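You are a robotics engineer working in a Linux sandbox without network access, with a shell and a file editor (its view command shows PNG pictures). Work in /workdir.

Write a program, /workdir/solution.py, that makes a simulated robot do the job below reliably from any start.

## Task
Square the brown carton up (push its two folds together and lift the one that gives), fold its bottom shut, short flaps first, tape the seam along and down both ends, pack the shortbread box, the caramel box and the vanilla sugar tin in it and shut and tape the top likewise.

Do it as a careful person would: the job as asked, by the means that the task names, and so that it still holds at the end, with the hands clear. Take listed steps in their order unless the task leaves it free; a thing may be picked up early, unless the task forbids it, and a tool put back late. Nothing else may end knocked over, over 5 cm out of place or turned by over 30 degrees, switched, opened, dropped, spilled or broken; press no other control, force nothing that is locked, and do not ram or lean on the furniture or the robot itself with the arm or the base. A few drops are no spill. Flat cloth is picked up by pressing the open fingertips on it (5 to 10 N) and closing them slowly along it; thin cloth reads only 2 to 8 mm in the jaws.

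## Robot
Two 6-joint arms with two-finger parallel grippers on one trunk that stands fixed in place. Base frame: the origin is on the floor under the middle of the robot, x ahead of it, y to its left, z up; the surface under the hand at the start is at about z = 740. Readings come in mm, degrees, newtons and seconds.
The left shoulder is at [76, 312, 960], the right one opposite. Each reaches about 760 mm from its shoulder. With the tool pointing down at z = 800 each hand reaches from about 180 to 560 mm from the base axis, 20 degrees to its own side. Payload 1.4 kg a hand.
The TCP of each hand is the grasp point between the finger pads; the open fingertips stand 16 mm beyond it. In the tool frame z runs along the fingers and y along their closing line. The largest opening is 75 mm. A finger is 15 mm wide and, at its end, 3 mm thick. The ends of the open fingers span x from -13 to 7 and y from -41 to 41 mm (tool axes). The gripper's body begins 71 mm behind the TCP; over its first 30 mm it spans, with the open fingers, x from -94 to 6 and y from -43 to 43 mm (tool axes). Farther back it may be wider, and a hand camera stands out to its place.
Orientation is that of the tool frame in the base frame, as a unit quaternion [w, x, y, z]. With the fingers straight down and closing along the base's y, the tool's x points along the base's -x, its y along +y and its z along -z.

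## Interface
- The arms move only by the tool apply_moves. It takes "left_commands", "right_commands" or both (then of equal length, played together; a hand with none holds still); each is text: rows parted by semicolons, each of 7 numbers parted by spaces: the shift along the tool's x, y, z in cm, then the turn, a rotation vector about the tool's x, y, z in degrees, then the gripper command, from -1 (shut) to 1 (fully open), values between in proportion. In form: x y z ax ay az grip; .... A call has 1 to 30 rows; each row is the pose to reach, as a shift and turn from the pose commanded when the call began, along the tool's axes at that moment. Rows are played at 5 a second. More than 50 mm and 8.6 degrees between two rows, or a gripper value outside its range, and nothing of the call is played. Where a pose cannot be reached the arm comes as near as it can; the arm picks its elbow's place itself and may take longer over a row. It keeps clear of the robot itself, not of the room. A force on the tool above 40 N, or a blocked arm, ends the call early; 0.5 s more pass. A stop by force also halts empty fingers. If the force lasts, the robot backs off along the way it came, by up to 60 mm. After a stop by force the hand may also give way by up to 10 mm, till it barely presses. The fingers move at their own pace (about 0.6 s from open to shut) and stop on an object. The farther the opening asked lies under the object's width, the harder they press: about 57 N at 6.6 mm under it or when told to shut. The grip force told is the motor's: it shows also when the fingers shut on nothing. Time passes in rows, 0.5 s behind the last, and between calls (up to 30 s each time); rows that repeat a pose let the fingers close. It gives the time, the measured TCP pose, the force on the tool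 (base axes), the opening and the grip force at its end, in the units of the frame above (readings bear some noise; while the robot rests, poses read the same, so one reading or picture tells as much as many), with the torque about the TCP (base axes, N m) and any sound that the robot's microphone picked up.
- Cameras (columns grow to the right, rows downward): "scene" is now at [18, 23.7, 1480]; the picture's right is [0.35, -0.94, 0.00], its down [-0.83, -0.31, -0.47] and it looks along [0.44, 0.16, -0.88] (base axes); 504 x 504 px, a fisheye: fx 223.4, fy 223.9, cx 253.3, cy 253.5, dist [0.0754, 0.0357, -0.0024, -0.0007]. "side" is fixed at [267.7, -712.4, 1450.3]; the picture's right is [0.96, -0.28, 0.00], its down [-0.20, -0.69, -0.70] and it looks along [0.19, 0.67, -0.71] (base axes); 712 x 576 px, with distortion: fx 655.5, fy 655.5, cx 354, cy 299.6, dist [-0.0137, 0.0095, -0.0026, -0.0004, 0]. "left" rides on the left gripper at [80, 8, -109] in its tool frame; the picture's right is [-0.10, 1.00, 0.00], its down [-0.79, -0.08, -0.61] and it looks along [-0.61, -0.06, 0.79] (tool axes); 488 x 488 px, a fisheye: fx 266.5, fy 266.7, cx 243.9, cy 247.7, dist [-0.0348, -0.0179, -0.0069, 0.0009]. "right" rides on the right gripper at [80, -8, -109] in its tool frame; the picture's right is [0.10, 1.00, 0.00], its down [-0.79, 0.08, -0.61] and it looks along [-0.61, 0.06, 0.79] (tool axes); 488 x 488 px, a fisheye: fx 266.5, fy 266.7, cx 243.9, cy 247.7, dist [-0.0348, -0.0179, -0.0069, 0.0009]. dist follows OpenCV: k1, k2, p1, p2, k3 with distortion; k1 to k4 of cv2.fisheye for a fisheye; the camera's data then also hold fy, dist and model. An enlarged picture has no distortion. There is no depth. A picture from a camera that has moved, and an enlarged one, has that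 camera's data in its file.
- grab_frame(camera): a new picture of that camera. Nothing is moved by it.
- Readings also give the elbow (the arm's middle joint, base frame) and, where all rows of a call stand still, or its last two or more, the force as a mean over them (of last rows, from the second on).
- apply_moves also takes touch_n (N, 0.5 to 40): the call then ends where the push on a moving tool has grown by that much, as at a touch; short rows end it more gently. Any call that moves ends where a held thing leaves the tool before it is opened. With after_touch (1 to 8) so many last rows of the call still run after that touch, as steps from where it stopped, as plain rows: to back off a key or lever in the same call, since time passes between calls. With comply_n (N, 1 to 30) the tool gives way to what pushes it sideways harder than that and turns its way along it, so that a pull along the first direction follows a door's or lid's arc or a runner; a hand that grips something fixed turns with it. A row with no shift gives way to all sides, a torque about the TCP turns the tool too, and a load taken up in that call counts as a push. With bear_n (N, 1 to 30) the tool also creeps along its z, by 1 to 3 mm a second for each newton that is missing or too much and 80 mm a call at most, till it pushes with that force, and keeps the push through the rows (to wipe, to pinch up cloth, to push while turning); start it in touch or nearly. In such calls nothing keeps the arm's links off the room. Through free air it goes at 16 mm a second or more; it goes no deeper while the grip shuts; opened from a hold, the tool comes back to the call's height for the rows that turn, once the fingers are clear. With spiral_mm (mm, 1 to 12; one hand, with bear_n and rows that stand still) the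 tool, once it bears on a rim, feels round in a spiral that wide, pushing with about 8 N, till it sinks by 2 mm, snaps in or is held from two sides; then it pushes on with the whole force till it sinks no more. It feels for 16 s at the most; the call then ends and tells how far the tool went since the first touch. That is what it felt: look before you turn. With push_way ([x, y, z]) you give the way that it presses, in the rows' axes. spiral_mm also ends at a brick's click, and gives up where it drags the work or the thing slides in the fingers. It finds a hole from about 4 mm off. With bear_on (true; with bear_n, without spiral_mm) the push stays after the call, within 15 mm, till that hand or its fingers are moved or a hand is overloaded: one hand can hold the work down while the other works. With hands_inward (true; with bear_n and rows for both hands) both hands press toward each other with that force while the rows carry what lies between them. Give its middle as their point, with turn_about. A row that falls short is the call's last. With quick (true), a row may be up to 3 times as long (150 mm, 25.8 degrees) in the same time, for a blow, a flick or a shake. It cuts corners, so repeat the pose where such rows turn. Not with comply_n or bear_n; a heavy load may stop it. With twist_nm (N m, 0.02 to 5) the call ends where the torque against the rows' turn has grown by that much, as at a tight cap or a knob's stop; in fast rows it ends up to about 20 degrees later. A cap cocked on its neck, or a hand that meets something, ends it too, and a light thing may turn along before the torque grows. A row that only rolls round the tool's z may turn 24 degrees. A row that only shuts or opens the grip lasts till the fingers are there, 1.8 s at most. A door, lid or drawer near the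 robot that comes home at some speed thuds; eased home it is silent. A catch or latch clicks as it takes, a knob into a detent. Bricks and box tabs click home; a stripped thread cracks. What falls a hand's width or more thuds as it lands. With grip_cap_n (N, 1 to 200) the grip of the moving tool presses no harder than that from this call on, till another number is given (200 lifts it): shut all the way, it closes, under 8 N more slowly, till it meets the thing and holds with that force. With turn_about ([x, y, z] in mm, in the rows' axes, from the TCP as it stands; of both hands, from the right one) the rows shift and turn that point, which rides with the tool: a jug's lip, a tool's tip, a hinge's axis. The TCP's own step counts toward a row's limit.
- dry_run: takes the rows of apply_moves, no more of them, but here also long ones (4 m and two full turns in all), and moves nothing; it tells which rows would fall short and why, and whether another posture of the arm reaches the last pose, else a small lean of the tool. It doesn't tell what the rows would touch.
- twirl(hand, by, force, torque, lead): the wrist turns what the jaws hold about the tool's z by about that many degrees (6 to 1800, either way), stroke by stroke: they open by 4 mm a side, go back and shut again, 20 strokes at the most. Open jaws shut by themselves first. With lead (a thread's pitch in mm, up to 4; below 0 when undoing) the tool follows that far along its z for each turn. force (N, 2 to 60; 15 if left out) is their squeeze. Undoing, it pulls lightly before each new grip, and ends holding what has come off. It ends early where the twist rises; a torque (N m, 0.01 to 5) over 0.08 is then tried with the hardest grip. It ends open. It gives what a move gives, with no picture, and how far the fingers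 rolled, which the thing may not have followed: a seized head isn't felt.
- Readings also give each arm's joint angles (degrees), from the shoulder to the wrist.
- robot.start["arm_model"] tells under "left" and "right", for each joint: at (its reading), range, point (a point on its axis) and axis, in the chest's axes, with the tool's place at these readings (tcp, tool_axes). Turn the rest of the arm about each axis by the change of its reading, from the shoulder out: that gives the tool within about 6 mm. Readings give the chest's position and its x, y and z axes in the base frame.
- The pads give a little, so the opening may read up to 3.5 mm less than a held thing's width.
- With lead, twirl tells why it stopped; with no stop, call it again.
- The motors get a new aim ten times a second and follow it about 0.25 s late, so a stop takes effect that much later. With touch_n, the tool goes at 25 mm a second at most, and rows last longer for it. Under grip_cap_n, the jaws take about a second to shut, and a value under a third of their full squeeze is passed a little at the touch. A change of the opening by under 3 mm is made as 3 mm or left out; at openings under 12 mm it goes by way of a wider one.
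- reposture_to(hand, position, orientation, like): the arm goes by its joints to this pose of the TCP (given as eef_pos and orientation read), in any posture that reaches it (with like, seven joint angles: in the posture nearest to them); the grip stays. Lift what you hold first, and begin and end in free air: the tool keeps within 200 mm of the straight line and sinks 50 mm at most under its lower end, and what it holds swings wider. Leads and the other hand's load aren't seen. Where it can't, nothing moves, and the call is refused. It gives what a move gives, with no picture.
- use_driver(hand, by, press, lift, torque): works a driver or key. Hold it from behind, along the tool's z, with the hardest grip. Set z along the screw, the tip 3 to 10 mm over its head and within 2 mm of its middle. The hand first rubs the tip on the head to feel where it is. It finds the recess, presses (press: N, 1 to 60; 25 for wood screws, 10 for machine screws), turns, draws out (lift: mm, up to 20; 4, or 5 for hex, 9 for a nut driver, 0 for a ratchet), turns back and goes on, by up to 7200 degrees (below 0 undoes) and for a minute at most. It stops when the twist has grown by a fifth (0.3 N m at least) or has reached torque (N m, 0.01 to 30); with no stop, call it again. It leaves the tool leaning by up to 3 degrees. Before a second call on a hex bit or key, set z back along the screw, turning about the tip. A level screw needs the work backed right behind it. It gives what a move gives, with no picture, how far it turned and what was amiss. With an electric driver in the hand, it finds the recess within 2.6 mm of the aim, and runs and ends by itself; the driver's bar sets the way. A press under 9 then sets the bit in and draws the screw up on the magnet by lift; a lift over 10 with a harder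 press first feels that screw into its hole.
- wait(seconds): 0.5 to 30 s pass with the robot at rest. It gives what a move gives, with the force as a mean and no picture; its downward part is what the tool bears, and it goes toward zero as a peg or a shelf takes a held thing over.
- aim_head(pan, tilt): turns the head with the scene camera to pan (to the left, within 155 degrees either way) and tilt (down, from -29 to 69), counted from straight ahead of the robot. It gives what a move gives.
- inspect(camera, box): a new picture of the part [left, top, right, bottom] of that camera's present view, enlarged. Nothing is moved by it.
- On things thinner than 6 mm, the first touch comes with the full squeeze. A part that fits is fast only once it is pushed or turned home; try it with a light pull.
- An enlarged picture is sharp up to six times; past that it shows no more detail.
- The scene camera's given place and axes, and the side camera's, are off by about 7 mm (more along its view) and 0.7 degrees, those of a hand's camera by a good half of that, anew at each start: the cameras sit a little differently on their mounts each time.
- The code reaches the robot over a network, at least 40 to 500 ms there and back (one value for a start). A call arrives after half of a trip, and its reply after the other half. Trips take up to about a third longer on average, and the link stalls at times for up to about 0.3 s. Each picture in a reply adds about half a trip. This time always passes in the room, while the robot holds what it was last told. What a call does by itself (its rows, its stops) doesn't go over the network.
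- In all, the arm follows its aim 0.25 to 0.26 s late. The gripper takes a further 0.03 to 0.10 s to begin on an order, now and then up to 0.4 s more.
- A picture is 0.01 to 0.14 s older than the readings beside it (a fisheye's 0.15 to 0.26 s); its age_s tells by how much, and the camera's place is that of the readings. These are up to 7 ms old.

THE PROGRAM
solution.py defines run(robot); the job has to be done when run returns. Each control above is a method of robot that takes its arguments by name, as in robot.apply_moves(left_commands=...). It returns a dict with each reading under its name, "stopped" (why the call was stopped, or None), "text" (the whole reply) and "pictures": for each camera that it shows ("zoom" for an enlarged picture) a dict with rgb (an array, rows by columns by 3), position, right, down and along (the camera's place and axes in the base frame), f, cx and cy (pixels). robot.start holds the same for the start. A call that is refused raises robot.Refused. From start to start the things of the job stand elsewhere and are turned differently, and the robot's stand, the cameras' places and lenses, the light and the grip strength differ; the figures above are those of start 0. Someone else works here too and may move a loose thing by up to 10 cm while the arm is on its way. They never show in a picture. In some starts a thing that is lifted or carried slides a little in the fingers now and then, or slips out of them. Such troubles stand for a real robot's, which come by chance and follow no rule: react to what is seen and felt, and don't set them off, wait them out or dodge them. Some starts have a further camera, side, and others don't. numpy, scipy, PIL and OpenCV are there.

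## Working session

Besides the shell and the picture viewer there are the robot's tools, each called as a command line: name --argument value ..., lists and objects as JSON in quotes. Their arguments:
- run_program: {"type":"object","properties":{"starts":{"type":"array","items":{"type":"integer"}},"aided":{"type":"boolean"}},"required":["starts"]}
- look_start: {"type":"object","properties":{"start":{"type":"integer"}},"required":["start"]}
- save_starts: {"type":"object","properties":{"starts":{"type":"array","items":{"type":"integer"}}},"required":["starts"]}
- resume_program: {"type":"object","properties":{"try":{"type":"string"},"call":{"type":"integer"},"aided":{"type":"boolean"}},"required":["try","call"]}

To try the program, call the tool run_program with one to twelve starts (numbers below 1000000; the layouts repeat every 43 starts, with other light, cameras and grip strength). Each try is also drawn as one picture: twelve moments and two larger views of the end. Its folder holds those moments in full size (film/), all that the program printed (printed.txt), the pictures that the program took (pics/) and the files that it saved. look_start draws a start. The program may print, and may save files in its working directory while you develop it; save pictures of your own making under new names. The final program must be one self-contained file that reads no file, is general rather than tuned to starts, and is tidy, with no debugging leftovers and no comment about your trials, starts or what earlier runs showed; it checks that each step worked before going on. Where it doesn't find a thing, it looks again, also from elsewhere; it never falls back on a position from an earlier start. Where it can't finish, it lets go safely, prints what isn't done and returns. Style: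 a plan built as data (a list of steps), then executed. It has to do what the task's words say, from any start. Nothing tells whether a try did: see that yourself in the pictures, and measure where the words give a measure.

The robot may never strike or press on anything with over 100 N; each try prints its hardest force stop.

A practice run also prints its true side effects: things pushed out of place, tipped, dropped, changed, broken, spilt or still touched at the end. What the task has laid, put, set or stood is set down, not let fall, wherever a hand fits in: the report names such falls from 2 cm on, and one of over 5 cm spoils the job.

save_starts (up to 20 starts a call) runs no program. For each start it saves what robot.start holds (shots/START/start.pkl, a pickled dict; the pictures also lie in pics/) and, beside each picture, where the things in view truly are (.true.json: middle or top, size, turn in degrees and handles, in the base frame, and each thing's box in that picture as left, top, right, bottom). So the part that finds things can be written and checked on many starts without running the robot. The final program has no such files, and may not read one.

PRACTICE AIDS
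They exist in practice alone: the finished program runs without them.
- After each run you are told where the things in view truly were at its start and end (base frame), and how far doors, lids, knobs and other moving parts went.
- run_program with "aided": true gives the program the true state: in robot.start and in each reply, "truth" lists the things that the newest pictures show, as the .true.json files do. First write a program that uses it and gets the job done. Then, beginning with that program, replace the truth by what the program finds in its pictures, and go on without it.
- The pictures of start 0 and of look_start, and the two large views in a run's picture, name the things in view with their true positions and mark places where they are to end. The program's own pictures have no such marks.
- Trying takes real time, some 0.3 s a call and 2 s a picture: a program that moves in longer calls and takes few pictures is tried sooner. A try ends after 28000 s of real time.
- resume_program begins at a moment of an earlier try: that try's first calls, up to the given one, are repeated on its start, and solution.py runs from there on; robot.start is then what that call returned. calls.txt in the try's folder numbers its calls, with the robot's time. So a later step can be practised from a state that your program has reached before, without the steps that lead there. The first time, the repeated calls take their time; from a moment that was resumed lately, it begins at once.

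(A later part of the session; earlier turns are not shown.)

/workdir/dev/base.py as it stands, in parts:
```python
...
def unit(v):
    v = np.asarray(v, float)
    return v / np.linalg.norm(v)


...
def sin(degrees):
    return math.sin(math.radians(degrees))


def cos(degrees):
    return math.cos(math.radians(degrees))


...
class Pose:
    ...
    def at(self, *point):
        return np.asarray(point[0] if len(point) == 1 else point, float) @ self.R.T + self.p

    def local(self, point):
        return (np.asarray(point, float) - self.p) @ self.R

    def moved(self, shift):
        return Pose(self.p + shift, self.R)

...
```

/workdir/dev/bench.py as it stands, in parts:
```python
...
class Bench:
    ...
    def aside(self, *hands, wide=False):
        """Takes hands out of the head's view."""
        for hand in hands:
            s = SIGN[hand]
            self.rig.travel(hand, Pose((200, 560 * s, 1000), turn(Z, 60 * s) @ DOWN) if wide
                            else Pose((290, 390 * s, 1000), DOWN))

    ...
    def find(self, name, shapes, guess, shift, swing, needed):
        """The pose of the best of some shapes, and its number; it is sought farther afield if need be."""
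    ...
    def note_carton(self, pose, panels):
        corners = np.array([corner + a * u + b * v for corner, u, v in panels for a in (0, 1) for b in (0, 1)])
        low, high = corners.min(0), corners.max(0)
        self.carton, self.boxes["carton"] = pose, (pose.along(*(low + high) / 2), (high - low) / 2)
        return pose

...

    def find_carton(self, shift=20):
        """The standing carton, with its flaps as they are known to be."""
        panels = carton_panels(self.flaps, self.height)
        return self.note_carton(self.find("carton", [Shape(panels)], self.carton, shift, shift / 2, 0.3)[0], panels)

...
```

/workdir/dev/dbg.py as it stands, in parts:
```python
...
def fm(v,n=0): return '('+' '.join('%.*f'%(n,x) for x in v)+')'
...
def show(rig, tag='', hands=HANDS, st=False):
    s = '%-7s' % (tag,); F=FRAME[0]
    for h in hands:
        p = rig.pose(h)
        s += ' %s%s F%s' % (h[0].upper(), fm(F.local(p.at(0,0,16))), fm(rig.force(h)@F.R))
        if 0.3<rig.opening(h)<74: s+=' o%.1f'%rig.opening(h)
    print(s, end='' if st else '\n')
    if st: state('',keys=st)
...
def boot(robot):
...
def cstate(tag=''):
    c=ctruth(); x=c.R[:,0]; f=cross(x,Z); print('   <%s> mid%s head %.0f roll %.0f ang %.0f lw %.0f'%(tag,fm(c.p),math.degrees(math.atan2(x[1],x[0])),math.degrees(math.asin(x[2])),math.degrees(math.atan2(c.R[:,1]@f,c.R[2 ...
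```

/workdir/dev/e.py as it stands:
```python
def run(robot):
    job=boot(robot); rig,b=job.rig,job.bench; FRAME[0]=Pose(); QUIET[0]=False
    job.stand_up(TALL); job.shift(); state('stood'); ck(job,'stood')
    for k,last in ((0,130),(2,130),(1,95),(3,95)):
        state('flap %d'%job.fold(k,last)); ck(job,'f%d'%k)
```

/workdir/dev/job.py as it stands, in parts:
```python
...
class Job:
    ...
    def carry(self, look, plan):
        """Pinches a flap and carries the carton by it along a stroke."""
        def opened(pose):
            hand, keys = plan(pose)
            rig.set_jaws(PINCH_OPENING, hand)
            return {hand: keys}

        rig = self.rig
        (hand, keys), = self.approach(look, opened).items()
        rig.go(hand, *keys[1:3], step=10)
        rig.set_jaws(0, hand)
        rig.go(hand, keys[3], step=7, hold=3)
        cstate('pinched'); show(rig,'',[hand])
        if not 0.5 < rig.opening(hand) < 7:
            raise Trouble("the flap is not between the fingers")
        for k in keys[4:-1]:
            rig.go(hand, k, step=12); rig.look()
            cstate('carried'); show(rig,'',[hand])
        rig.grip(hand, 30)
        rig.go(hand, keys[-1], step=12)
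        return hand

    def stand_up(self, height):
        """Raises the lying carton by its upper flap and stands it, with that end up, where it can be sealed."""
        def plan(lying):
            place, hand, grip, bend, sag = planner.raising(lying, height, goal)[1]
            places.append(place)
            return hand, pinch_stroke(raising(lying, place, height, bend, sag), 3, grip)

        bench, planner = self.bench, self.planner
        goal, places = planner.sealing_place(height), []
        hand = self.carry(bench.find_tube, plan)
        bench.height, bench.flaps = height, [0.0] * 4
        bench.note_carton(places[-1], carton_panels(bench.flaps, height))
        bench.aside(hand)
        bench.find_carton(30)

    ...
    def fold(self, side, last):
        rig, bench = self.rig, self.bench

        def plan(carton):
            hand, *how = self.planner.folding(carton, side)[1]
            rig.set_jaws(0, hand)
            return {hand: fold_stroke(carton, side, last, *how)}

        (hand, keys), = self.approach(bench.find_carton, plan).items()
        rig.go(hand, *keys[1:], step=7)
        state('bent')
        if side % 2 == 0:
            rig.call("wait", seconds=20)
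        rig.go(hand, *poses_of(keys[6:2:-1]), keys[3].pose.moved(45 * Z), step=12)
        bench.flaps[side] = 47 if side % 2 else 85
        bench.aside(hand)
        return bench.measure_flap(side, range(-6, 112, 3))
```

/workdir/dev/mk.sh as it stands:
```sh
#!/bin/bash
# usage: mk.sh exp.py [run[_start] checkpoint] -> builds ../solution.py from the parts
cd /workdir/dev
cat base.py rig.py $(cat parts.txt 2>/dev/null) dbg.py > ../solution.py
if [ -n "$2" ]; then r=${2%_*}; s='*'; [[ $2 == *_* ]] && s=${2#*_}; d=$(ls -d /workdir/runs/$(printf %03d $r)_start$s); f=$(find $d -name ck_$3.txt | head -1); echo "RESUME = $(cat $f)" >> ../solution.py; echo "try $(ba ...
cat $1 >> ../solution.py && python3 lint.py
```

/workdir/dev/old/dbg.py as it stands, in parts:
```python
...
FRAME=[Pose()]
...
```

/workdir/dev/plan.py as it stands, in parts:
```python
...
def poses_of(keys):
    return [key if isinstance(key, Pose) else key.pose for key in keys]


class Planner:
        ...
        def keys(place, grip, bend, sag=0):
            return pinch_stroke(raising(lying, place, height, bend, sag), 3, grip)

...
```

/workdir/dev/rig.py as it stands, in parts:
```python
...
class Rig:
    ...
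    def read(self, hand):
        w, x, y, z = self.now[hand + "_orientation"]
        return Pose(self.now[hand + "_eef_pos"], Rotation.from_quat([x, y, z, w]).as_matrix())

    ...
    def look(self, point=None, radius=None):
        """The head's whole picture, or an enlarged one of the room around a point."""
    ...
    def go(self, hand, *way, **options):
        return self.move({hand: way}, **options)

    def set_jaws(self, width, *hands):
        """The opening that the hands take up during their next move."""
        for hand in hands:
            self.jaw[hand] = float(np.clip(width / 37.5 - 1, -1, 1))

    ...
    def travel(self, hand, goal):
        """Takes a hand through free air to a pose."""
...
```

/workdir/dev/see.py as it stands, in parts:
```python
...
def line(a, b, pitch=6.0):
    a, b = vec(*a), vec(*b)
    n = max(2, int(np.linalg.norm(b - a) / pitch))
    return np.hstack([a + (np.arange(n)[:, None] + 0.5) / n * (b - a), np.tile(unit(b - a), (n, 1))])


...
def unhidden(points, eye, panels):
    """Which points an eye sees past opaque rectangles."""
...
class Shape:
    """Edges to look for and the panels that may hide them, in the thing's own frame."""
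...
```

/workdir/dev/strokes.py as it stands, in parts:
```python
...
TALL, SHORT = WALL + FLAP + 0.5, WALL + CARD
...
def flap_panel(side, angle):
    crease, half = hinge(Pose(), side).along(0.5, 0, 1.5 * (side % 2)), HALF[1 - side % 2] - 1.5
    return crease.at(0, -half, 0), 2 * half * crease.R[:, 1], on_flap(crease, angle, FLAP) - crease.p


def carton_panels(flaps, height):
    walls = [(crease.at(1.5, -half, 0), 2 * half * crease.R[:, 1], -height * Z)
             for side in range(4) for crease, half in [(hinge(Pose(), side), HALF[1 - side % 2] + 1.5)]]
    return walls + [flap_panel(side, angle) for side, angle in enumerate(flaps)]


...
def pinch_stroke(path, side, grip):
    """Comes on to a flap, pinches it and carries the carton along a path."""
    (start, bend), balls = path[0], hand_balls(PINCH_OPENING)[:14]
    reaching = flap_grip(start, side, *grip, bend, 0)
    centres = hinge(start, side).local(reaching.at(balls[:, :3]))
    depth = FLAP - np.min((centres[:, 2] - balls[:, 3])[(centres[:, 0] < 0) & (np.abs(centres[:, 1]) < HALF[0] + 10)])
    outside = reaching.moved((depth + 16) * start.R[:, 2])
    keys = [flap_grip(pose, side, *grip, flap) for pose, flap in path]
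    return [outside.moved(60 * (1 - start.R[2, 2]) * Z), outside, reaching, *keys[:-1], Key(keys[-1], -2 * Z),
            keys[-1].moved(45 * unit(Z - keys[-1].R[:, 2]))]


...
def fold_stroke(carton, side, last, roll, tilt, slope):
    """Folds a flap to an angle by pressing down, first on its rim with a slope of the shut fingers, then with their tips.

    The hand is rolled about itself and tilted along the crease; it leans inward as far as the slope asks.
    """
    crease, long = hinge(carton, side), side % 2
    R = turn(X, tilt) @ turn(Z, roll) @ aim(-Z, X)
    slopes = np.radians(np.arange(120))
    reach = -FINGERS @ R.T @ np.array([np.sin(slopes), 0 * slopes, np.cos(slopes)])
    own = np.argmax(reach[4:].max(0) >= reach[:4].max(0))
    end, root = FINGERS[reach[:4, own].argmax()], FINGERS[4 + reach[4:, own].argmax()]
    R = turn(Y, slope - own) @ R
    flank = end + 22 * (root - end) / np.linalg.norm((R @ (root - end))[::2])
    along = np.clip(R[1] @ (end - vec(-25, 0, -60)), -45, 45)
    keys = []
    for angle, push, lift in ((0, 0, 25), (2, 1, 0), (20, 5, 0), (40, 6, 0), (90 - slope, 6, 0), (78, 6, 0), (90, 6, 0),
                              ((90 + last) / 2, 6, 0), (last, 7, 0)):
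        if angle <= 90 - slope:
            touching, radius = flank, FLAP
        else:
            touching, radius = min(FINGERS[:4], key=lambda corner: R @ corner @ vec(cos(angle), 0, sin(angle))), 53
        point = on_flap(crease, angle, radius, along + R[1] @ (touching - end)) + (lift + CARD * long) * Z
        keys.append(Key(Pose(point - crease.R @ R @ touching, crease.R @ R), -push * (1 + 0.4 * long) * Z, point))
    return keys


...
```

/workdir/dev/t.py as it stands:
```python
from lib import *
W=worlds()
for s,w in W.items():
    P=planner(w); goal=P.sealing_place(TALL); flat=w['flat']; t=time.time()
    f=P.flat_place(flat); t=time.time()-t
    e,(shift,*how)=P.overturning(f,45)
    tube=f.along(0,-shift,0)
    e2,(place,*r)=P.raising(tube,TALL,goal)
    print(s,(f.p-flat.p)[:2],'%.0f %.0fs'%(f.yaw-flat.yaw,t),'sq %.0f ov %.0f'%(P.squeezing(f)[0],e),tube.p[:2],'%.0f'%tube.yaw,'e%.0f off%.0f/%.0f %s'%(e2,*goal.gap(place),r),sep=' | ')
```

resume_program --try "065_start0" --call 117 --aided true

```text
start 0: the program crashed; ended at 330 s after 26 calls; force stops 0; side effects: none; picture: runs/067_start0/film.png
truly, at the start (base frame, mm): brown carton middle [430.0, -99.0, 742.0], turned -92.0 degrees; shortbread box middle [607.0, 149.0, 769.0], turned 58.0 degrees; brown carton inside top [385.0, -97.0, 818.0], turned -92.0 degrees; caramel box middle [517.0, 203.0, 766.0], turned 62.0 degrees; vanilla sugar tin middle [431.0, 266.0, 768.0], turned 66.0 degrees; brown carton front bottom flap middle [341.0, -95.0, 742.0], turned to 0.0 degrees (shut 90.0, open 0.0); brown carton left bottom flap middle [346.0, -60.0, 748.0], turned to 0.0 degrees (shut 90.0, open 0.0); brown carton back bottom flap middle [334.0, -245.0, 751.0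], turned to 0.0 degrees (shut 90.0, open 0.0); brown carton left wall middle [431.0, -64.0, 748.0], turned to 2.0 degrees (shut 90.0, open 0.0); brown carton right bottom flap middle [337.0, -280.0, 744.0], turned to -0.0 degrees (shut 90.0, open 0.0); brown carton back wall middle [423.0, -249.0, 751.0], turned to 178.0 degrees (shut 90.0, open 0.0); brown carton right wall middle [421.0, -284.0, 744.0], turned to 2.0 degrees (shut 90.0, open 0.0); brown carton left top flap middle [516.0, -67.0, 748.0], turned to 0.0 degrees (shut 90.0, open 0.0); brown carton front top flap middle [518.0, -103.0, 742.0], turned to 0.0 degrees (shut 90.0, open 0.0); brown carton back top flap middle [512.0, -252.0, 751.0], turned to 0.0 degrees (shut 90.0, open 0.0); brown carton right top flap middle [506.0, -287.0, 744.0], turned to -0.0 degrees (shut 90.0, open 0.0)
truly, at the end (base frame, mm): brown carton middle [414.0, -48.0, 866.0], turned -47.0 degrees; shortbread box middle [607.0, 149.0, 769.0], turned 58.0 degrees; brown carton inside top [471.0, 4.0, 911.0], turned -47.0 degrees; caramel box middle [517.0, 203.0, 766.0], turned 62.0 degrees; vanilla sugar tin middle [431.0, 266.0, 768.0], turned 66.0 degrees; red tape gun middle [486.0, -567.0, 778.0], turned -7.0 degrees; tape board middle [497.0, -571.0, 744.0], turned -102.0 degrees
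truly, parts that move: brown carton front bottom flap turns from 90 (shut) to 0 (open) degrees: 0 at the start, 0 to 0.1 on the way, 0.1 at the end; brown carton left bottom flap turns from 90 (shut) to 0 (open) degrees: 0 at the start, 0 to 0 on the way, 0 at the end; brown carton back bottom flap turns from 90 (shut) to 0 (open) degrees: 0 at the start, -30.3 to 0.1 on the way, -11.1 at the end; brown carton left wall turns from 90 (shut) to 0 (open) degrees: 2 at the start, 2 to 89.1 on the way, 82.5 at the end; brown carton right bottom flap turns from 90 (shut) to 0 (open) degrees: -0 at the start, -0 to -0 on the way, 0 at the end; brown carton back wall turns from 90 (shut) to 0 (open) degrees: 178 at the start, 90.9 to 178 on the way, 97.5 at the end; brown carton right wall turns from 90 (shut) to 0 (open) degrees: 2 at the start, 2 to 89.1 on the way, 82.5 at the end; brown carton left top flap turns from 90 (shut) to 0 (open) degrees: 0 at the start, 0 to 0 on the way, 0 at the end
  plan sealing_place [420.0 -170.0 916.5 | x -0.42 0.91 0.00]
  see lying car (432 -158 -4) sc 0.51 k0 err (-0.7 2.0 0.1)
  plan raising ('12', ([420.0 -170.0 916.5 | x -0.42 0.91 0.00], 'left', (1, -50, 20.0), 40, 0))
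  see lying car (432 -159 -3) sc 0.41 k0 err (-0.7 0.6 0.6)
   <pinched> mid(436 -166 824) head 86 roll 0 ang 5 lw 87
        L(353 -151 935) F(0 0 1) o2.6
   <carried> mid(482 -168 868) head 86 roll 0 ang 30 lw 88
        L(442 -155 995) F(-1 0 -0) o2.6
   <carried> mid(435 -176 890) head 101 roll 3 ang 47 lw 88
        L(433 -177 1026) F(-3 3 -3) o2.6
   <carried> mid(390 -174 886) head 115 roll 3 ang 76 lw 88
        L(449 -145 1007) F(-3 3 -3) o2.6
   <carried> mid(394 -176 878) head 115 roll 0 ang 79 lw 81
        L(455 -150 996) F(2 -2 2) o2.6
   <carried> mid(417 -162 866) head 116 roll 0 ang 90 lw 82
        L(488 -131 969) F(-1 1 3) o2.6
Traceback (most recent call last):
  File "solution.py", line 1772, in run
    job.stand_up(TALL); job.shift(); state('stood'); ck(job,'stood')
    ~~~~~~~~~~~~^^^^^^
  File "solution.py", line 1634, in stand_up
    bench.find_carton(30)
    ~~~~~~~~~~~~~~~~~^^^^
  File "solution.py", line 1288, in find_carton
    return self.note_carton(self.find("carton", [Shape(panels)], self.carton, shift, shift / 2, 0.3)[0], panels)
                            ~~~~~~~~~^^^^^^^^^^^^^^^^^^^^^^^^^^^^^^^^^^^^^^^^^^^^^^^^^^^^^^^^^^^^^^^
  File "solution.py", line 1742, in _f
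    SC.clear(); P,k=_find(self,name,shapes,guess,shift,swing,needed); T=None
                    ~~~~~^^^^^^^^^^^^^^^^^^^^^^^^^^^^^^^^^^^^^^^^^^^
  File "solution.py", line 1237, in find
    raise Trouble("the %s was not found" % name)
<run_path>.Trouble: the carton was not found
```

```bash
cd /workdir/dev; python3 - <<'E'
s=open('strokes.py').read()
s=s.replace("keys[-1].moved(45 * unit(Z - keys[-1].R[:, 2]))]","keys[-1].moved(50 * Z - 22 * keys[-1].R[:, 2])]")
s=s.replace('''def carton_panels(flaps, height):''','''def carton_panels(flaps, height, skew=90):''')
s=s.replace('''    return walls + [flap_panel(side, angle) for side, angle in enumerate(flaps)]
''','''    shear = np.array([X, (cos(skew), sin(skew), 0), Z])
    return [np.array(panel) @ shear for panel in walls + [flap_panel(side, angle) for side, angle in enumerate(flaps)]]
''')
open('strokes.py','w').write(s)
b=open('bench.py').read()
a=b.index('    def find_carton(')
b=b[:a]+'''    def find_carton(self, shift=20, skews=None):
        """The standing carton, with its flaps as they are known to be; its skew is one of some, or as it was."""
        skews = [self.skew] if skews is None else list(skews)
        shapes = [Shape(carton_panels(self.flaps, self.height, skew)) for skew in skews]
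        pose, best = self.find("carton", shapes, self.carton, shift, shift / 2, 0.33)
        self.skew = skews[best]
        return self.note_carton(pose, shapes[best].panels)

    def measure_flap(self, side, angles):
        """Finds, in the last picture of the carton, which of some angles a flap has come to rest at."""
        def score(angle):
            panels = carton_panels([angle if k == side else self.flaps[k] for k in range(4)], self.height, self.skew)
            corner, u, v = panels[4 + side]
            wire = np.vstack([line(corner + v, corner + u + v, 4), line(corner, corner + v, 4), line(corner + u, corner + u + v, 4)])
            wire = wire[unhidden(wire[:, :3], self.carton.local(self.edges.view.pose.p), panels)]
            return self.edges.at(self.carton.at(wire[:, :3]), wire[:, 3:] @ self.carton.R.T, 1.5) if len(wire) else 0.0

        self.flaps[side] = max(angles, key=score)
        return self.flaps[side]
'''
open('bench.py','w').write(b)
j=open('job.py').read()
j=j.replace('''        for k in keys[4:-1]:
            rig.go(hand, k, step=12); rig.look()
            cstate('carried'); show(rig,'',[hand])
''','''        rig.go(hand, *keys[4:-1], step=12); cstate('carried')
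''').replace("        cstate('pinched'); show(rig,'',[hand])\n","")
j=j.replace('''        bench.height, bench.flaps = height, [0.0] * 4
''','''        bench.height, bench.flaps = height, [0, 0, 0, -8]
''').replace('''        bench.find_carton(30)
''','''        bench.find_carton(30, range(74, 103, 4) if height == TALL else None)
        print('far flap',bench.measure_flap(3, range(-30, 16, 2)),'skew',bench.skew)
''')
j=j.replace('''        return bench.measure_flap(side, range(-6, 112, 3))''','''        bench.find_carton(20, {bench.skew, (bench.skew + 90) / 2, 90})
        return bench.measure_flap(side, range(-12, 112, 3))''')
open('job.py','w').write(j)
E
python3 t.py | cut -d'|' -f1,5-; ./mk.sh e.py 65_0 square
```

```text
0 | [ 427.7 -164. ] | -2 | e12 off0/0 ['left', (1, -70, 28.0), 40, 0]
1 | [ 471.4 -102.8] | -9 | e13 off0/0 ['left', (1, -50, 20.0), 28, 0]
2 | [ 389.7 -202. ] | -2 | e7 off0/0 ['left', (1, -70, 28.0), 50, 0]
4 | [ 499.7 -191.4] | 11 | e13 off0/0 ['left', (1, -50, 20.0), 28, 0]
5 | [ 464.7 -107.6] | 5 | e13 off0/0 ['left', (1, -50, 20.0), 28, 0]
6 | [ 499.  -170.4] | 8 | e13 off0/0 ['left', (1, -50, 20.0), 28, 0]
7 | [ 415.5 -103.5] | -6 | e11 off0/0 ['left', (1, -50, 20.0), 50, 0]
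9 | [ 376.1 -165.2] | 5 | e7 off11/35 ['right', (1, 40, -40.0), 50, 12]
13 | [ 494.7 -174.8] | 6 | e13 off0/0 ['left', (1, -50, 20.0), 28, 0]
14 | [ 414.2 -105.8] | -12 | e12 off0/0 ['left', (1, -70, 28.0), 40, 0]
16 | [ 498. -170.] | 0 | e13 off0/0 ['left', (1, -50, 20.0), 28, 0]
try 065_start0 call 117
built
```

resume_program --try "065_start0" --call 117 --aided true

```text
start 0: the program crashed; ended at 475 s after 47 calls; force stops 0; side effects: none; picture: runs/068_start0/film.png
truly, at the start (base frame, mm): brown carton middle [430.0, -99.0, 742.0], turned -92.0 degrees; shortbread box middle [607.0, 149.0, 769.0], turned 58.0 degrees; brown carton inside top [385.0, -97.0, 818.0], turned -92.0 degrees; caramel box middle [517.0, 203.0, 766.0], turned 62.0 degrees; vanilla sugar tin middle [431.0, 266.0, 768.0], turned 66.0 degrees; brown carton front bottom flap middle [341.0, -95.0, 742.0], turned to 0.0 degrees (shut 90.0, open 0.0); brown carton left bottom flap middle [346.0, -60.0, 748.0], turned to 0.0 degrees (shut 90.0, open 0.0); brown carton back bottom flap middle [334.0, -245.0, 751.0], turned to 0.0 degrees (shut 90.0, open 0.0); brown carton left wall middle [431.0, -64.0, 748.0], turned to 2.0 degrees (shut 90.0, open 0.0); brown carton right bottom flap middle [337.0, -280.0, 744.0], turned to -0.0 degrees (shut 90.0, open 0.0); brown carton back wall middle [423.0, -249.0, 751.0], turned to 178.0 degrees (shut 90.0, open 0.0); brown carton right wall middle [421.0, -284.0, 744.0], turned to 2.0 degrees (shut 90.0, open 0.0); brown carton left top flap middle [516.0, -67.0, 748.0], turned to 0.0 degrees (shut 90.0, open 0.0); brown carton front top flap middle [518.0, -103.0, 742.0], turned to 0.0 degrees (shut 90.0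, open 0.0); brown carton back top flap middle [512.0, -252.0, 751.0], turned to 0.0 degrees (shut 90.0, open 0.0); brown carton right top flap middle [506.0, -287.0, 744.0], turned to -0.0 degrees (shut 90.0, open 0.0)
truly, at the end (base frame, mm): brown carton middle [341.0, -186.0, 866.0], turned -65.0 degrees; shortbread box middle [607.0, 149.0, 769.0], turned 58.0 degrees; brown carton inside top [410.0, -153.0, 911.0], turned -65.0 degrees; caramel box middle [517.0, 203.0, 766.0], turned 62.0 degrees; vanilla sugar tin middle [431.0, 266.0, 768.0], turned 66.0 degrees; red tape gun middle [486.0, -567.0, 778.0], turned -7.0 degrees; tape board middle [497.0, -571.0, 744.0], turned -102.0 degrees; brown carton front bottom flap middle [340.0, -186.0, 955.0], turned to -1.5 degrees (shut 90.0, open 0.0); brown carton right bottom flap middle [453.0, -241.0, 944.0], turned to 35.3 degrees (shut 90.0, open 0.0); brown carton right wall middle [461.0, -262.0, 866.0], turned to 83.9 degrees (shut 90.0, open 0.0)
truly, parts that move: brown carton front bottom flap turns from 90 (shut) to 0 (open) degrees: 0 at the start, -1.6 to 0.1 on the way, -1.5 at the end; brown carton left bottom flap turns from 90 (shut) to 0 (open) degrees: 0 at the start, 0 to 64.3 on the way, 36.4 at the end; brown carton back bottom flap turns from 90 (shut) to 0 (open) degrees: 0 at the start, -30.5 to 0.6 on the way, -7.4 at the end; brown carton left wall turns from 90 (shut) to 0 (open) degrees: 2 at the start, 2 to 89.1 on the way, 83.9 at the end; brown carton right bottom flap turns from 90 (shut) to 0 (open) degrees: -0 at the start, -0 to 62.1 on the way, 35.3 at the end; brown carton back wall turns from 90 (shut) to 0 (open) degrees: 178 at the start, 90.9 to 178 on the way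, 96.1 at the end; brown carton right wall turns from 90 (shut) to 0 (open) degrees: 2 at the start, 2 to 89.1 on the way, 83.9 at the end; brown carton left top flap turns from 90 (shut) to 0 (open) degrees: 0 at the start, 0 to 0 on the way, 0 at the end
  plan sealing_place [420.0 -170.0 916.5 | x -0.42 0.91 0.00]
  see lying car (432 -158 -4) sc 0.51 k0 err (-0.7 2.0 0.1)
  plan raising ('12', ([420.0 -170.0 916.5 | x -0.42 0.91 0.00], 'left', (1, -50, 20.0), 40, 0))
  see lying car (432 -159 -3) sc 0.41 k0 err (-0.7 0.6 0.6)
   <carried> mid(420 -163 866) head 116 roll -0 ang 90 lw 82
  see carton (420 -162 117) sc 0.34 (retry 0.32) k2 err (0.5 0.8 0.9)
far flap -6 skew 82
  see carton (420 -162 116) sc 0.35 k0 err (0.5 1.4 -0.0)
  plan taping ('10', (15, (60, 0), (215, 75, 60, -40)))
  plan folding ('15', ('right', 0, -15, 35))
  plan folding ('15', ('left', 0, 45, 25))
  plan folding ('11', ('right', 0, 15, 35))
  plan folding ('10', ('right', -75, 0, 25))
 <stood> c(347 -188 866) y-64 t90 bb=-7 lw=82 
ck stood 132
  see carton (421 -162 116) sc 0.36 k0 err (1.1 0.8 -0.3)
  plan folding ('15', ('right', 0, -15, 35))
  see carton (420 -161 116) sc 0.37 (retry 0.33) k0 err (0.5 2.0 -0.5)
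 <bent> c(366 -226 866) y-68 t90 bb=-7 lb=64 bt=5 ft=-4 lw=86 
  see carton (438 -222 114) sc 0.34 (retry 0.17) k2 err (0.5 0.0 0.1)
 <flap 33> c(365 -249 866) y-66 t90 bb=-7 lb=37 lw=86 
ck f0 146
  see carton (438 -223 114) sc 0.36 k0 err (1.1 -0.6 0.1)
  plan folding ('15', ('right', -15, 15, 35))
  see carton (438 -222 114) sc 0.38 (retry 0.30) k0 err (0.5 0.0 0.4)
 <bent> c(358 -203 866) y-64 t90 bb=-7 lb=36 rb=62 bt=9 ft=-4 lw=84 
Traceback (most recent call last):
  File "solution.py", line 1776, in run
    state('flap %d'%job.fold(k,last)); ck(job,'f%d'%k)
                    ~~~~~~~~^^^^^^^^
  File "solution.py", line 1667, in fold
    bench.find_carton(20, {bench.skew, (bench.skew + 90) / 2, 90})
    ~~~~~~~~~~~~~~~~~^^^^^^^^^^^^^^^^^^^^^^^^^^^^^^^^^^^^^^^^^^^^^
  File "solution.py", line 1290, in find_carton
    pose, best = self.find("carton", shapes, self.carton, shift, shift / 2, 0.33)
                 ~~~~~~~~~^^^^^^^^^^^^^^^^^^^^^^^^^^^^^^^^^^^^^^^^^^^^^^^^^^^^^^^
  File "solution.py", line 1744, in _f
    SC.clear(); P,k=_find(self,name,shapes,guess,shift,swing,needed); T=None
                    ~~~~~^^^^^^^^^^^^^^^^^^^^^^^^^^^^^^^^^^^^^^^^^^^
  File "solution.py", line 1238, in find
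    raise Trouble("the %s was not found" % name)
<run_path>.Trouble: the carton was not found
```

```bash
cd /workdir/dev; for n in 034 036; do echo "== $n"; awk '/^def run/{f=1} f' ../runs/${n}_start14/solution.py | head -24; cut -c1-150 ../runs/${n}_start14/printed.txt | head -16; done; grep -A6 "^def nearflap\|^def farflap" ../runs/051_start14/solution.py; Z=1 ./sheet.py 68 -8: 4 380
```

```text
== 034
def run(robot):
    rig,W=boot(robot); S=W['S']; rig.boxes['carton']=(S.moved(-50*Z),vec(112,79,127))
    rig.look('scene')
    for h in ('left','right'):
        rig.travel(h,back(S,h,0,5,25,up=22))
        for a,l,f in ((3,5,1),(20,10,5),(45,18,6),(68,20,6),(90,20,6.5)):
            rig.go(h,back(S,h,a,l,25,f),step=6); show(rig,str(a),[h],st=True)
        rig.go(h,[back(S,h,60,20,25),back(S,h,30,10,25,up=15),back(S,h,0,5,25,up=22)],step=12); state(rig,'back')
        rig.travel(h,Pose((300,SIGN[h]*260,1000),DOWN)); rig.look('scene')
    ck(rig,'half',dict(S=S))
    S=struth(rig); print(S)
    def RS(h,l=35):
        n=S.R[:,0]*SIGN[h]; return turn(Y,-10)@turn(np.cross(Z,n),l)@aim(-Z,n)
    def sf(h,a,f=0,r=55,out=0,l=35): return arc(h,S,(SIGN[h],0),110,a,r,RS(h,l),f,out=out)
    for h in HANDS: rig.travel(h,sf(h,10,r=90))
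    rig.move(**{h:[sf(h,35,r=50)] for h in HANDS},step=12)
    for a,f,l in ((65,2.5,35),(90,5,35),(110,5.5,30),(125,5.5,25),(135,6,25),(140,7,25)):
        rig.move(**{h:sf(h,a,f,50,l=l) for h in HANDS},step=7); show(rig,str(a),st=True)
    rig.move(**{h:[sf(h,110,0,50,l=30),sf(h,80,0,50),sf(h,0,0,70,out=25)] for h in HANDS},step=12); state(rig,'back')
    ck(rig,'shorts',dict(S=S))
    zoom(rig,'scene',S.p,400)
3       L(352 114 980) d(-1 0 2) F(0 0 1) <> c(268 -21 866) y-87 t90 bb=-1 ft=2 lw=89 
20      L(351 101 982) d(3 9 18) F(-2 2 6) dr(1 -2 -0) <> c(269 -21 866) y-87 t90 bb=-1 lb=10 ft=1 lw=89 
45      L(353 64 965) d(4 2 19) F(-1 0 6) dr(-0 -3 -1) <> c(270 -21 866) y-87 t90 bb=-1 lb=45 bt=1 lw=89 
68      L(350 58 938) d(2 12 17) F(-2 2 4) dr(3 -1 -1) <> c(270 -22 866) y-87 t90 bb=-1 lb=66 bt=1 lw=88 
90      L(349 55 919) d(3 21 23) F(2 1 6) dr(5 -1 -1) <> c(270 -22 866) y-87 t90 bb=-1 lb=98 bt=1 lw=88 
 <back> c(270 -25 866) y-87 t90 bb=-1 lb=50 bt=1 lw=88 
3       R(368 -151 980) d(0 -1 2) F(-0 1 -0) <> c(270 -25 866) y-87 t90 bb=-1 lb=50 bt=1 lw=88 
20      R(365 -139 978) d(6 -9 15) F(0 -2 5) dr(-1 -3 -0) <> c(270 -25 866) y-87 t90 bb=-1 lb=50 rb=9 bt=1 lw=88 
45      R(361 -107 964) d(5 -7 18) F(-1 -2 6) dr(-1 -3 0) <> c(270 -25 866) y-87 t90 bb=-1 lb=50 rb=37 bt=1 lw=88 
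68      R(358 -87 932) d(3 -4 11) F(-0 -1 2) dr(-1 -2 0) <> c(270 -25 866) y-87 t90 bb=-1 lb=50 rb=68 bt=1 lw=88 
90      R(355 -86 915) d(4 -14 18) F(1 -2 5) dr(-3 -2 -0) <> c(270 -25 866) y-87 t90 bb=-1 lb=50 rb=87 bt=1 lw=88 
 <back> c(272 -19 866) y-86 t90 bb=-1 lb=50 rb=44 bt=1 lw=87 
ck half 63
[348.5 -17.5 916.5 | x -0.07 1.00 0.00 | z 0.00 0.00 1.00]
65      L(340 52 937) d(-0 6 2) F(-2 3 2) R(353 -87 942) d(4 -7 7) F(1 -2 4) <> c(272 -17 866) y-86 t90 bb=-1 lb=63 rb=63 bt=1 lw=87 
90      L(341 47 917) d(9 -3 14) F(-0 2 4) dr(-2 -3 0) R(352 -83 924) d(12 1 19) F(0 -2 8) dr(1 -3 -0) <> c(272 -17 866) y-86 t90 bb=-2 fb=-1 lb=95 rb
== 036
def run(robot):
    rig,W=boot(robot); rig.look('scene'); S=struth(rig); rig.boxes['carton']=(S.moved(-50*Z),vec(112,79,127))
    rig.travel('right',Pose((300,-300,1000),DOWN))
    h='left'
    rig.travel(h,nearflap(S,h,0,5,up=22))
    for a,l,f in ((3,5,1),(20,10,7),(45,18,8),(68,20,8),(90,20,10),(95,20,14)):
        rig.go(h,nearflap(S,h,a,l,f),step=6); show(rig,str(a),[h],st=True)
    rig.go(h,[nearflap(S,h,60,20),nearflap(S,h,30,10,up=15),nearflap(S,h,0,5,up=22)],step=12); state(rig,'back')
    rig.travel('left',Pose((300,260,1000),DOWN)); rig.look('scene'); S=struth(rig)
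    h='right'
    rig.travel(h,farflap(S,h,0,48,up=22))
    for a,l,f in ((3,48,1),(20,48,7),(45,45,8),(68,45,8),(90,45,10),(95,45,14)):
        rig.go(h,farflap(S,h,a,l,f),step=6); show(rig,str(a),[h],st=True)
    rig.go(h,[farflap(S,h,60,45),farflap(S,h,30,45,up=15),farflap(S,h,10,45,up=22)],step=12); state(rig,'back')
    rig.travel('right',Pose((300,-300,1000),DOWN)); rig.look('scene'); S=struth(rig); print(S)
    ck(rig,'longs',dict(S=S))
    zoom(rig,'scene',S.p,350); zoom(rig,'side',S.p,350)
3       L(249 -25 984) d(-2 -1 4) F(-1 -1 0) <> c(272 -17 866) y-86 t90 bb=-2 fb=-1 lb=85 rb=90 lw=87 
20      L(260 -22 981) d(-9 -10 23) F(-2 2 5) dr(-5 1 -1) <> c(275 -17 866) y-87 t90 bb=-2 fb=6 lb=85 rb=90 ft=-1 lw=88 
45      L(281 -19 979) d(-19 -10 39) F(-4 2 8) dr(-6 4 0) <> c(279 -17 866) y-87 t90 bb=-2 fb=21 lb=85 rb=90 bt=5 ft=-3 lw=89 
68      L(313 -19 946) d(-4 -11 32) F(-2 1 6) dr(-6 0 1) <> c(274 -17 866) y-87 t90 bb=-7 fb=60 lb=88 rb=90 ft=1 lw=89 
90      L(315 -14 922) d(-14 -14 38) F(-2 -0 8) dr(-5 3 1) <> c(289 -15 866) y-88 t90 bb=-4 fb=79 lb=89 rb=89 bt=6 ft=-1 lw=89 
95      L(317 -13 914) d(-14 -21 50) F(-2 -1 13) dr(-8 4 1) <> c(289 -14 866) y-88 t90 bb=-6 fb=90 lb=90 rb=90 bt=6 ft=-1 lw=89 
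 <back> c(295 -14 866) y-89 t90 bb=-1 fb=47 lb=88 rb=90 lw=89 
3       R(469 -4 996) d(5 1 13) F(-0 -3 3) dr(1 -2 -0) <> c(296 -14 868) y-89 t90 bb=-1 fb=47 lb=88 rb=90 bt=2 lw=89 
20      R(453 -3 993) d(27 12 49) F(3 1 9) dr(6 -9 -1) <> c(292 -14 866) y-89 t90 bb=6 fb=47 lb=88 rb=90 ft=2 lw=89 
45      R(433 -3 991) d(36 16 67) F(3 -0 10) dr(9 -12 -3) <> c(288 -14 866) y-89 t90 bb=17 fb=47 lb=88 rb=90 bt=-3 ft=5 lw=89 
68      R(404 -3 954) d(25 17 53) F(-1 -2 11) dr(7 -9 -2) <> c(297 -14 866) y-89 t90 bb=60 fb=52 lb=88 rb=90 bt=2 ft=2 lw=89 
90      R(402 -1 942) d(40 35 73) F(2 2 11) dr(12 -14 -2) <> c(293 -14 866) y-89 t90 bb=67 fb=63 lb=88 rb=89 ft=5 lw=89 
95      R(398 -1 926) d(51 47 81) F(2 2 14) dr(14 -16 -2) <> c(290 -14 866) y-89 t90 bb=90 fb=76 lb=90 rb=90 bt=-3 ft=8 lw=89 
 <back> c(285 -17 866) y-88 t90 bb=47 fb=47 lb=89 rb=90 bt=-1 ft=2 lw=88 
[362.5 -18.0 916.5 | x -0.03 1.00 0.00 | z 0.00 0.00 1.00]
ck longs 95
def nearflap(S,h,a,lean,f=0,s=22,r=58,off=0,up=0,side=30):
    n=-S.R[:,1]*np.sign(S.R[0,1]); t=np.cross(Z,n)
    R=turn(n,SIGN[h]*side)@turn(t,-lean)@aim(-Z,n)
    c,sn=math.cos(math.radians(a)),math.sin(math.radians(a))
    early=a<52+lean
    rr=75 if early else r
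    Q=S.p+n*(77-rr*sn)+Z*(rr*c+up+3)+S.R[:,0]*off
--
def farflap(S,h,a,pitch,f=0,s=22,r=58,off=0,up=0,toe=20):
    n=S.R[:,1]*np.sign(S.R[0,1]); t=np.cross(Z,n)
    R=turn(Z,-SIGN[h]*toe)@turn(t,pitch)@aim(n,t*SIGN[h])
    c,sn=math.cos(math.radians(a)),math.sin(math.radians(a))
    early=a<90-(pitch-28)
    rr=75 if early else r
    Q=S.p+n*(77-rr*sn)+Z*(rr*c+up+3)+S.R[:,0]*off
/workdir/runs/068_start0 8 (1520, 760)
```

View /tmp/a.png

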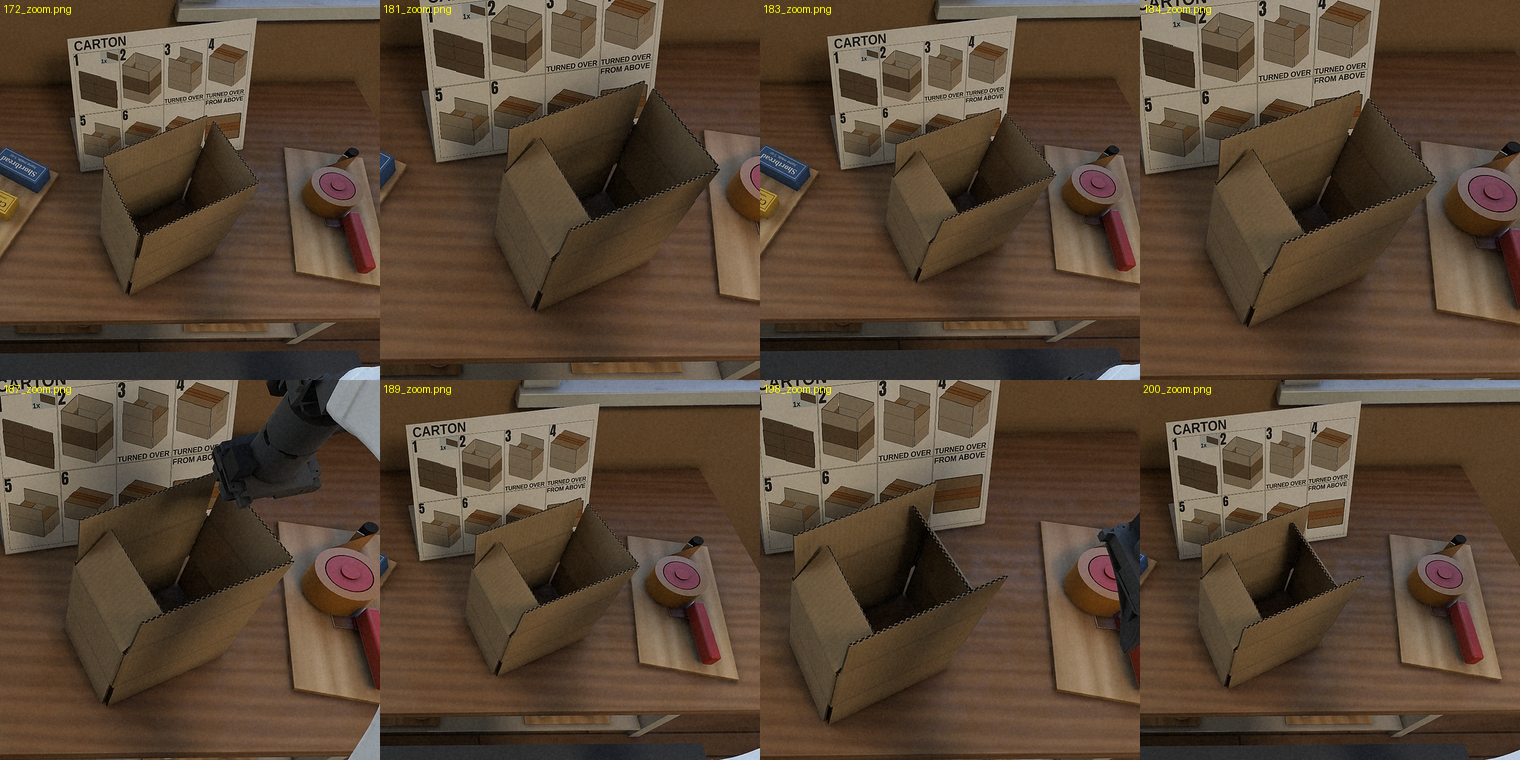

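```bash
cd /workdir/dev; sed -i 's/shift, shift \/ 2, 0.33)/shift, shift \/ 2, 0.26)/' bench.py; cat > e.py <<'E'
def run(robot):
    job=boot(robot); rig,b=job.rig,job.bench; QUIET[0]=True
    C=b.find_carton(); FRAME[0]=C
    for side,how in ((0,('right',0,-15,35)),(2,('right',0,15,35))):
        C=b.find_carton(60); FRAME[0]=C
        hand,*how=how; rig.set_jaws(0,hand); keys=fold_stroke(C,side,130,*how)
        rig.travel(hand,keys[0].pose)
        for k in keys[1:]:
            rig.go(hand,k,step=7); rig.look(); print(fm(C.local(k.pose.at(0,0,16))),end=' '); show(rig,'',[hand],st=True)
        rig.go(hand, *poses_of(keys[6:2:-1]), keys[3].pose.moved(45 * Z), step=12); b.aside(hand); b.flaps[side]=45
E
./mk.sh e.py 68 stood
```

```text
try 068_start0 call 132
built
```

resume_program --try "068_start0" --call 132 --aided true

```text
start 0: the program ran to its end; ended at 379 s after 41 calls; force stops 0; side effects: none; picture: runs/069_start0/film.png
truly, at the start (base frame, mm): brown carton middle [430.0, -99.0, 742.0], turned -92.0 degrees; shortbread box middle [607.0, 149.0, 769.0], turned 58.0 degrees; brown carton inside top [385.0, -97.0, 818.0], turned -92.0 degrees; caramel box middle [517.0, 203.0, 766.0], turned 62.0 degrees; vanilla sugar tin middle [431.0, 266.0, 768.0], turned 66.0 degrees; brown carton front bottom flap middle [341.0, -95.0, 742.0], turned to 0.0 degrees (shut 90.0, open 0.0); brown carton left bottom flap middle [346.0, -60.0, 748.0], turned to 0.0 degrees (shut 90.0, open 0.0); brown carton back bottom flap middle [334.0, -245.0, 751.0], turned to 0.0 degrees (shut 90.0, open 0.0); brown carton left wall middle [431.0, -64.0, 748.0], turned to 2.0 degrees (shut 90.0, open 0.0); brown carton right bottom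 flap middle [337.0, -280.0, 744.0], turned to -0.0 degrees (shut 90.0, open 0.0); brown carton back wall middle [423.0, -249.0, 751.0], turned to 178.0 degrees (shut 90.0, open 0.0); brown carton right wall middle [421.0, -284.0, 744.0], turned to 2.0 degrees (shut 90.0, open 0.0); brown carton left top flap middle [516.0, -67.0, 748.0], turned to 0.0 degrees (shut 90.0, open 0.0); brown carton front top flap middle [518.0, -103.0, 742.0], turned to 0.0 degrees (shut 90.0, open 0.0); brown carton back top flap middle [512.0, -252.0, 751.0], turned to 0.0 degrees (shut 90.0, open 0.0); brown carton right top flap middle [506.0, -287.0, 744.0], turned to -0.0 degrees (shut 90.0, open 0.0)
truly, at the end (base frame, mm): brown carton middle [344.0, -182.0, 866.0], turned -64.0 degrees; shortbread box middle [607.0, 149.0, 769.0], turned 58.0 degrees; brown carton inside top [413.0, -148.0, 911.0], turned -64.0 degrees; caramel box middle [517.0, 203.0, 766.0], turned 62.0 degrees; vanilla sugar tin middle [431.0, 266.0, 768.0], turned 66.0 degrees; brown carton front bottom flap middle [343.0, -182.0, 955.0], turned to -1.6 degrees (shut 90.0, open 0.0); brown carton right bottom flap middle [459.0, -237.0, 945.0], turned to 32.8 degrees (shut 90.0, open 0.0); brown carton right wall middle [466.0, -256.0, 866.0], turned to 83.2 degrees (shut 90.0, open 0.0); brown carton front top flap middle [344.0, -182.0, 778.0], turned to 0.6 degrees (shut 90.0, open 0.0); brown carton right top flap middle [465.0, -256.0, 782.0], turned to 0.0 degrees (shut 90.0, open 0.0); brown carton left bottom flap middle [374.0, -75.0, 945.0], turned to 33.6 degrees (shut 90.0, open 0.0); brown carton back bottom flap middle [493.0, -128.0, 955.0], turned to -7.6 degrees (shut 90.0, open 0.0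); brown carton back wall middle [489.0, -130.0, 866.0], turned to 96.8 degrees (shut 90.0, open 0.0); red tape gun middle [486.0, -567.0, 778.0], turned -7.0 degrees; brown carton left wall middle [367.0, -55.0, 866.0], turned to 83.2 degrees (shut 90.0, open 0.0); tape board middle [497.0, -571.0, 744.0], turned -102.0 degrees
truly, parts that move: brown carton front bottom flap turns from 90 (shut) to 0 (open) degrees: 0 at the start, -3.7 to 0.1 on the way, -1.6 at the end; brown carton left bottom flap turns from 90 (shut) to 0 (open) degrees: 0 at the start, 0 to 64.5 on the way, 33.6 at the end; brown carton back bottom flap turns from 90 (shut) to 0 (open) degrees: 0 at the start, -30.5 to 0.6 on the way, -7.6 at the end; brown carton left wall turns from 90 (shut) to 0 (open) degrees: 2 at the start, 2 to 89.1 on the way, 83.2 at the end; brown carton right bottom flap turns from 90 (shut) to 0 (open) degrees: -0 at the start, -0.4 to 62.6 on the way, 32.8 at the end; brown carton back wall turns from 90 (shut) to 0 (open) degrees: 178 at the start, 90.9 to 178 on the way, 96.8 at the end; brown carton right wall turns from 90 (shut) to 0 (open) degrees: 2 at the start, 2 to 89.1 on the way, 83.2 at the end; brown carton left top flap turns from 90 (shut) to 0 (open) degrees: 0 at the start, 0 to 0 on the way, 0 at the end
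(131 -20 64)         R(130 -18 63) F(0 -0 1) <> c(9 77 -50) y-64 t90 bb=-7 lw=82 
(108 -20 59)         R(116 -17 61) F(1 -0 6) <> c(7 77 -50) y-64 t90 bb=-7 lb=9 lw=82 
(86 -20 46)         R(97 -16 56) F(0 1 10) <> c(8 75 -50) y-64 t90 bb=-7 lb=24 lw=83 
(73 -20 32)         R(76 -16 41) F(-0 0 7) <> c(8 73 -50) y-64 t90 bb=-7 fb=-4 lb=44 bt=3 lw=83 
(64 -20 12)         R(70 -14 11) F(1 -2 6) <> c(-19 82 -50) y-66 t90 bb=-7 lb=56 lw=86 
(63 -20 1)         R(70 -16 5) F(2 1 8) <> c(-25 81 -50) y-66 t90 bb=-7 lb=57 lw=86 
(55 -20 -19)         R(70 -25 -2) F(3 1 10) <> c(-32 82 -50) y-67 t90 bb=-7 lb=62 lw=87 
(64 -20 -35)         R(71 -33 -5) F(-0 2 17) <> c(-34 75 -50) y-67 t90 bb=-7 lb=64 bt=6 ft=-3 lw=87 
(-131 -20 64)         R(-134 -21 68) F(-0 -1 3) <> c(2 76 -49) y-65 t90 bb=-7 lb=34 bt=2 lw=86 
(-108 -20 59)         R(-118 -22 66) F(-0 1 6) <> c(2 76 -50) y-65 t90 bb=-7 lb=34 rb=11 bt=2 lw=85 
(-86 -20 46)         R(-93 -24 56) F(-0 -1 8) <> c(2 76 -50) y-65 t90 bb=-7 lb=34 rb=31 bt=2 lw=85 
(-73 -20 32)         R(-75 -16 30) F(-1 -1 4) <> c(18 76 -50) y-65 t90 bb=-7 lb=34 rb=49 lw=85 
(-64 -20 12)         R(-68 -13 10) F(-2 -1 4) <> c(42 76 -50) y-64 t90 bb=-7 lb=34 rb=52 lw=85 
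(-63 -20 1)         R(-69 -13 3) F(-1 1 6) <> c(49 74 -50) y-63 t90 bb=-7 lb=34 rb=55 lw=84 
(-55 -20 -19)         R(-69 -21 1) F(-2 2 14) <> c(50 67 -50) y-63 t90 bb=-7 lb=34 rb=60 bt=6 ft=-4 lw=84 
(-64 -20 -35)         R(-75 -31 -3) F(3 3 17) <> c(47 58 -50) y-63 t91 bb=-7 lb=34 rb=62 bt=13 ft=-4 lw=85
```

```bash
cd /workdir/dev; sed -i "s/(0,('right',0,-15,35)),(2,('right',0,15,35))/(0,('right',0,-15,22)),(2,('right',0,15,15))/" e.py; sed -i 's/(40, 6, 0), (90 - slope, 6, 0), (78, 6, 0), (90, 6, 0)/(42, 6, 0), (90 - slope, 6, 0), (82, 6, 0), (92, 6, 0)/' strokes.py; ./mk.sh e.py 68 stood
```

```text
try 068_start0 call 132
built
```

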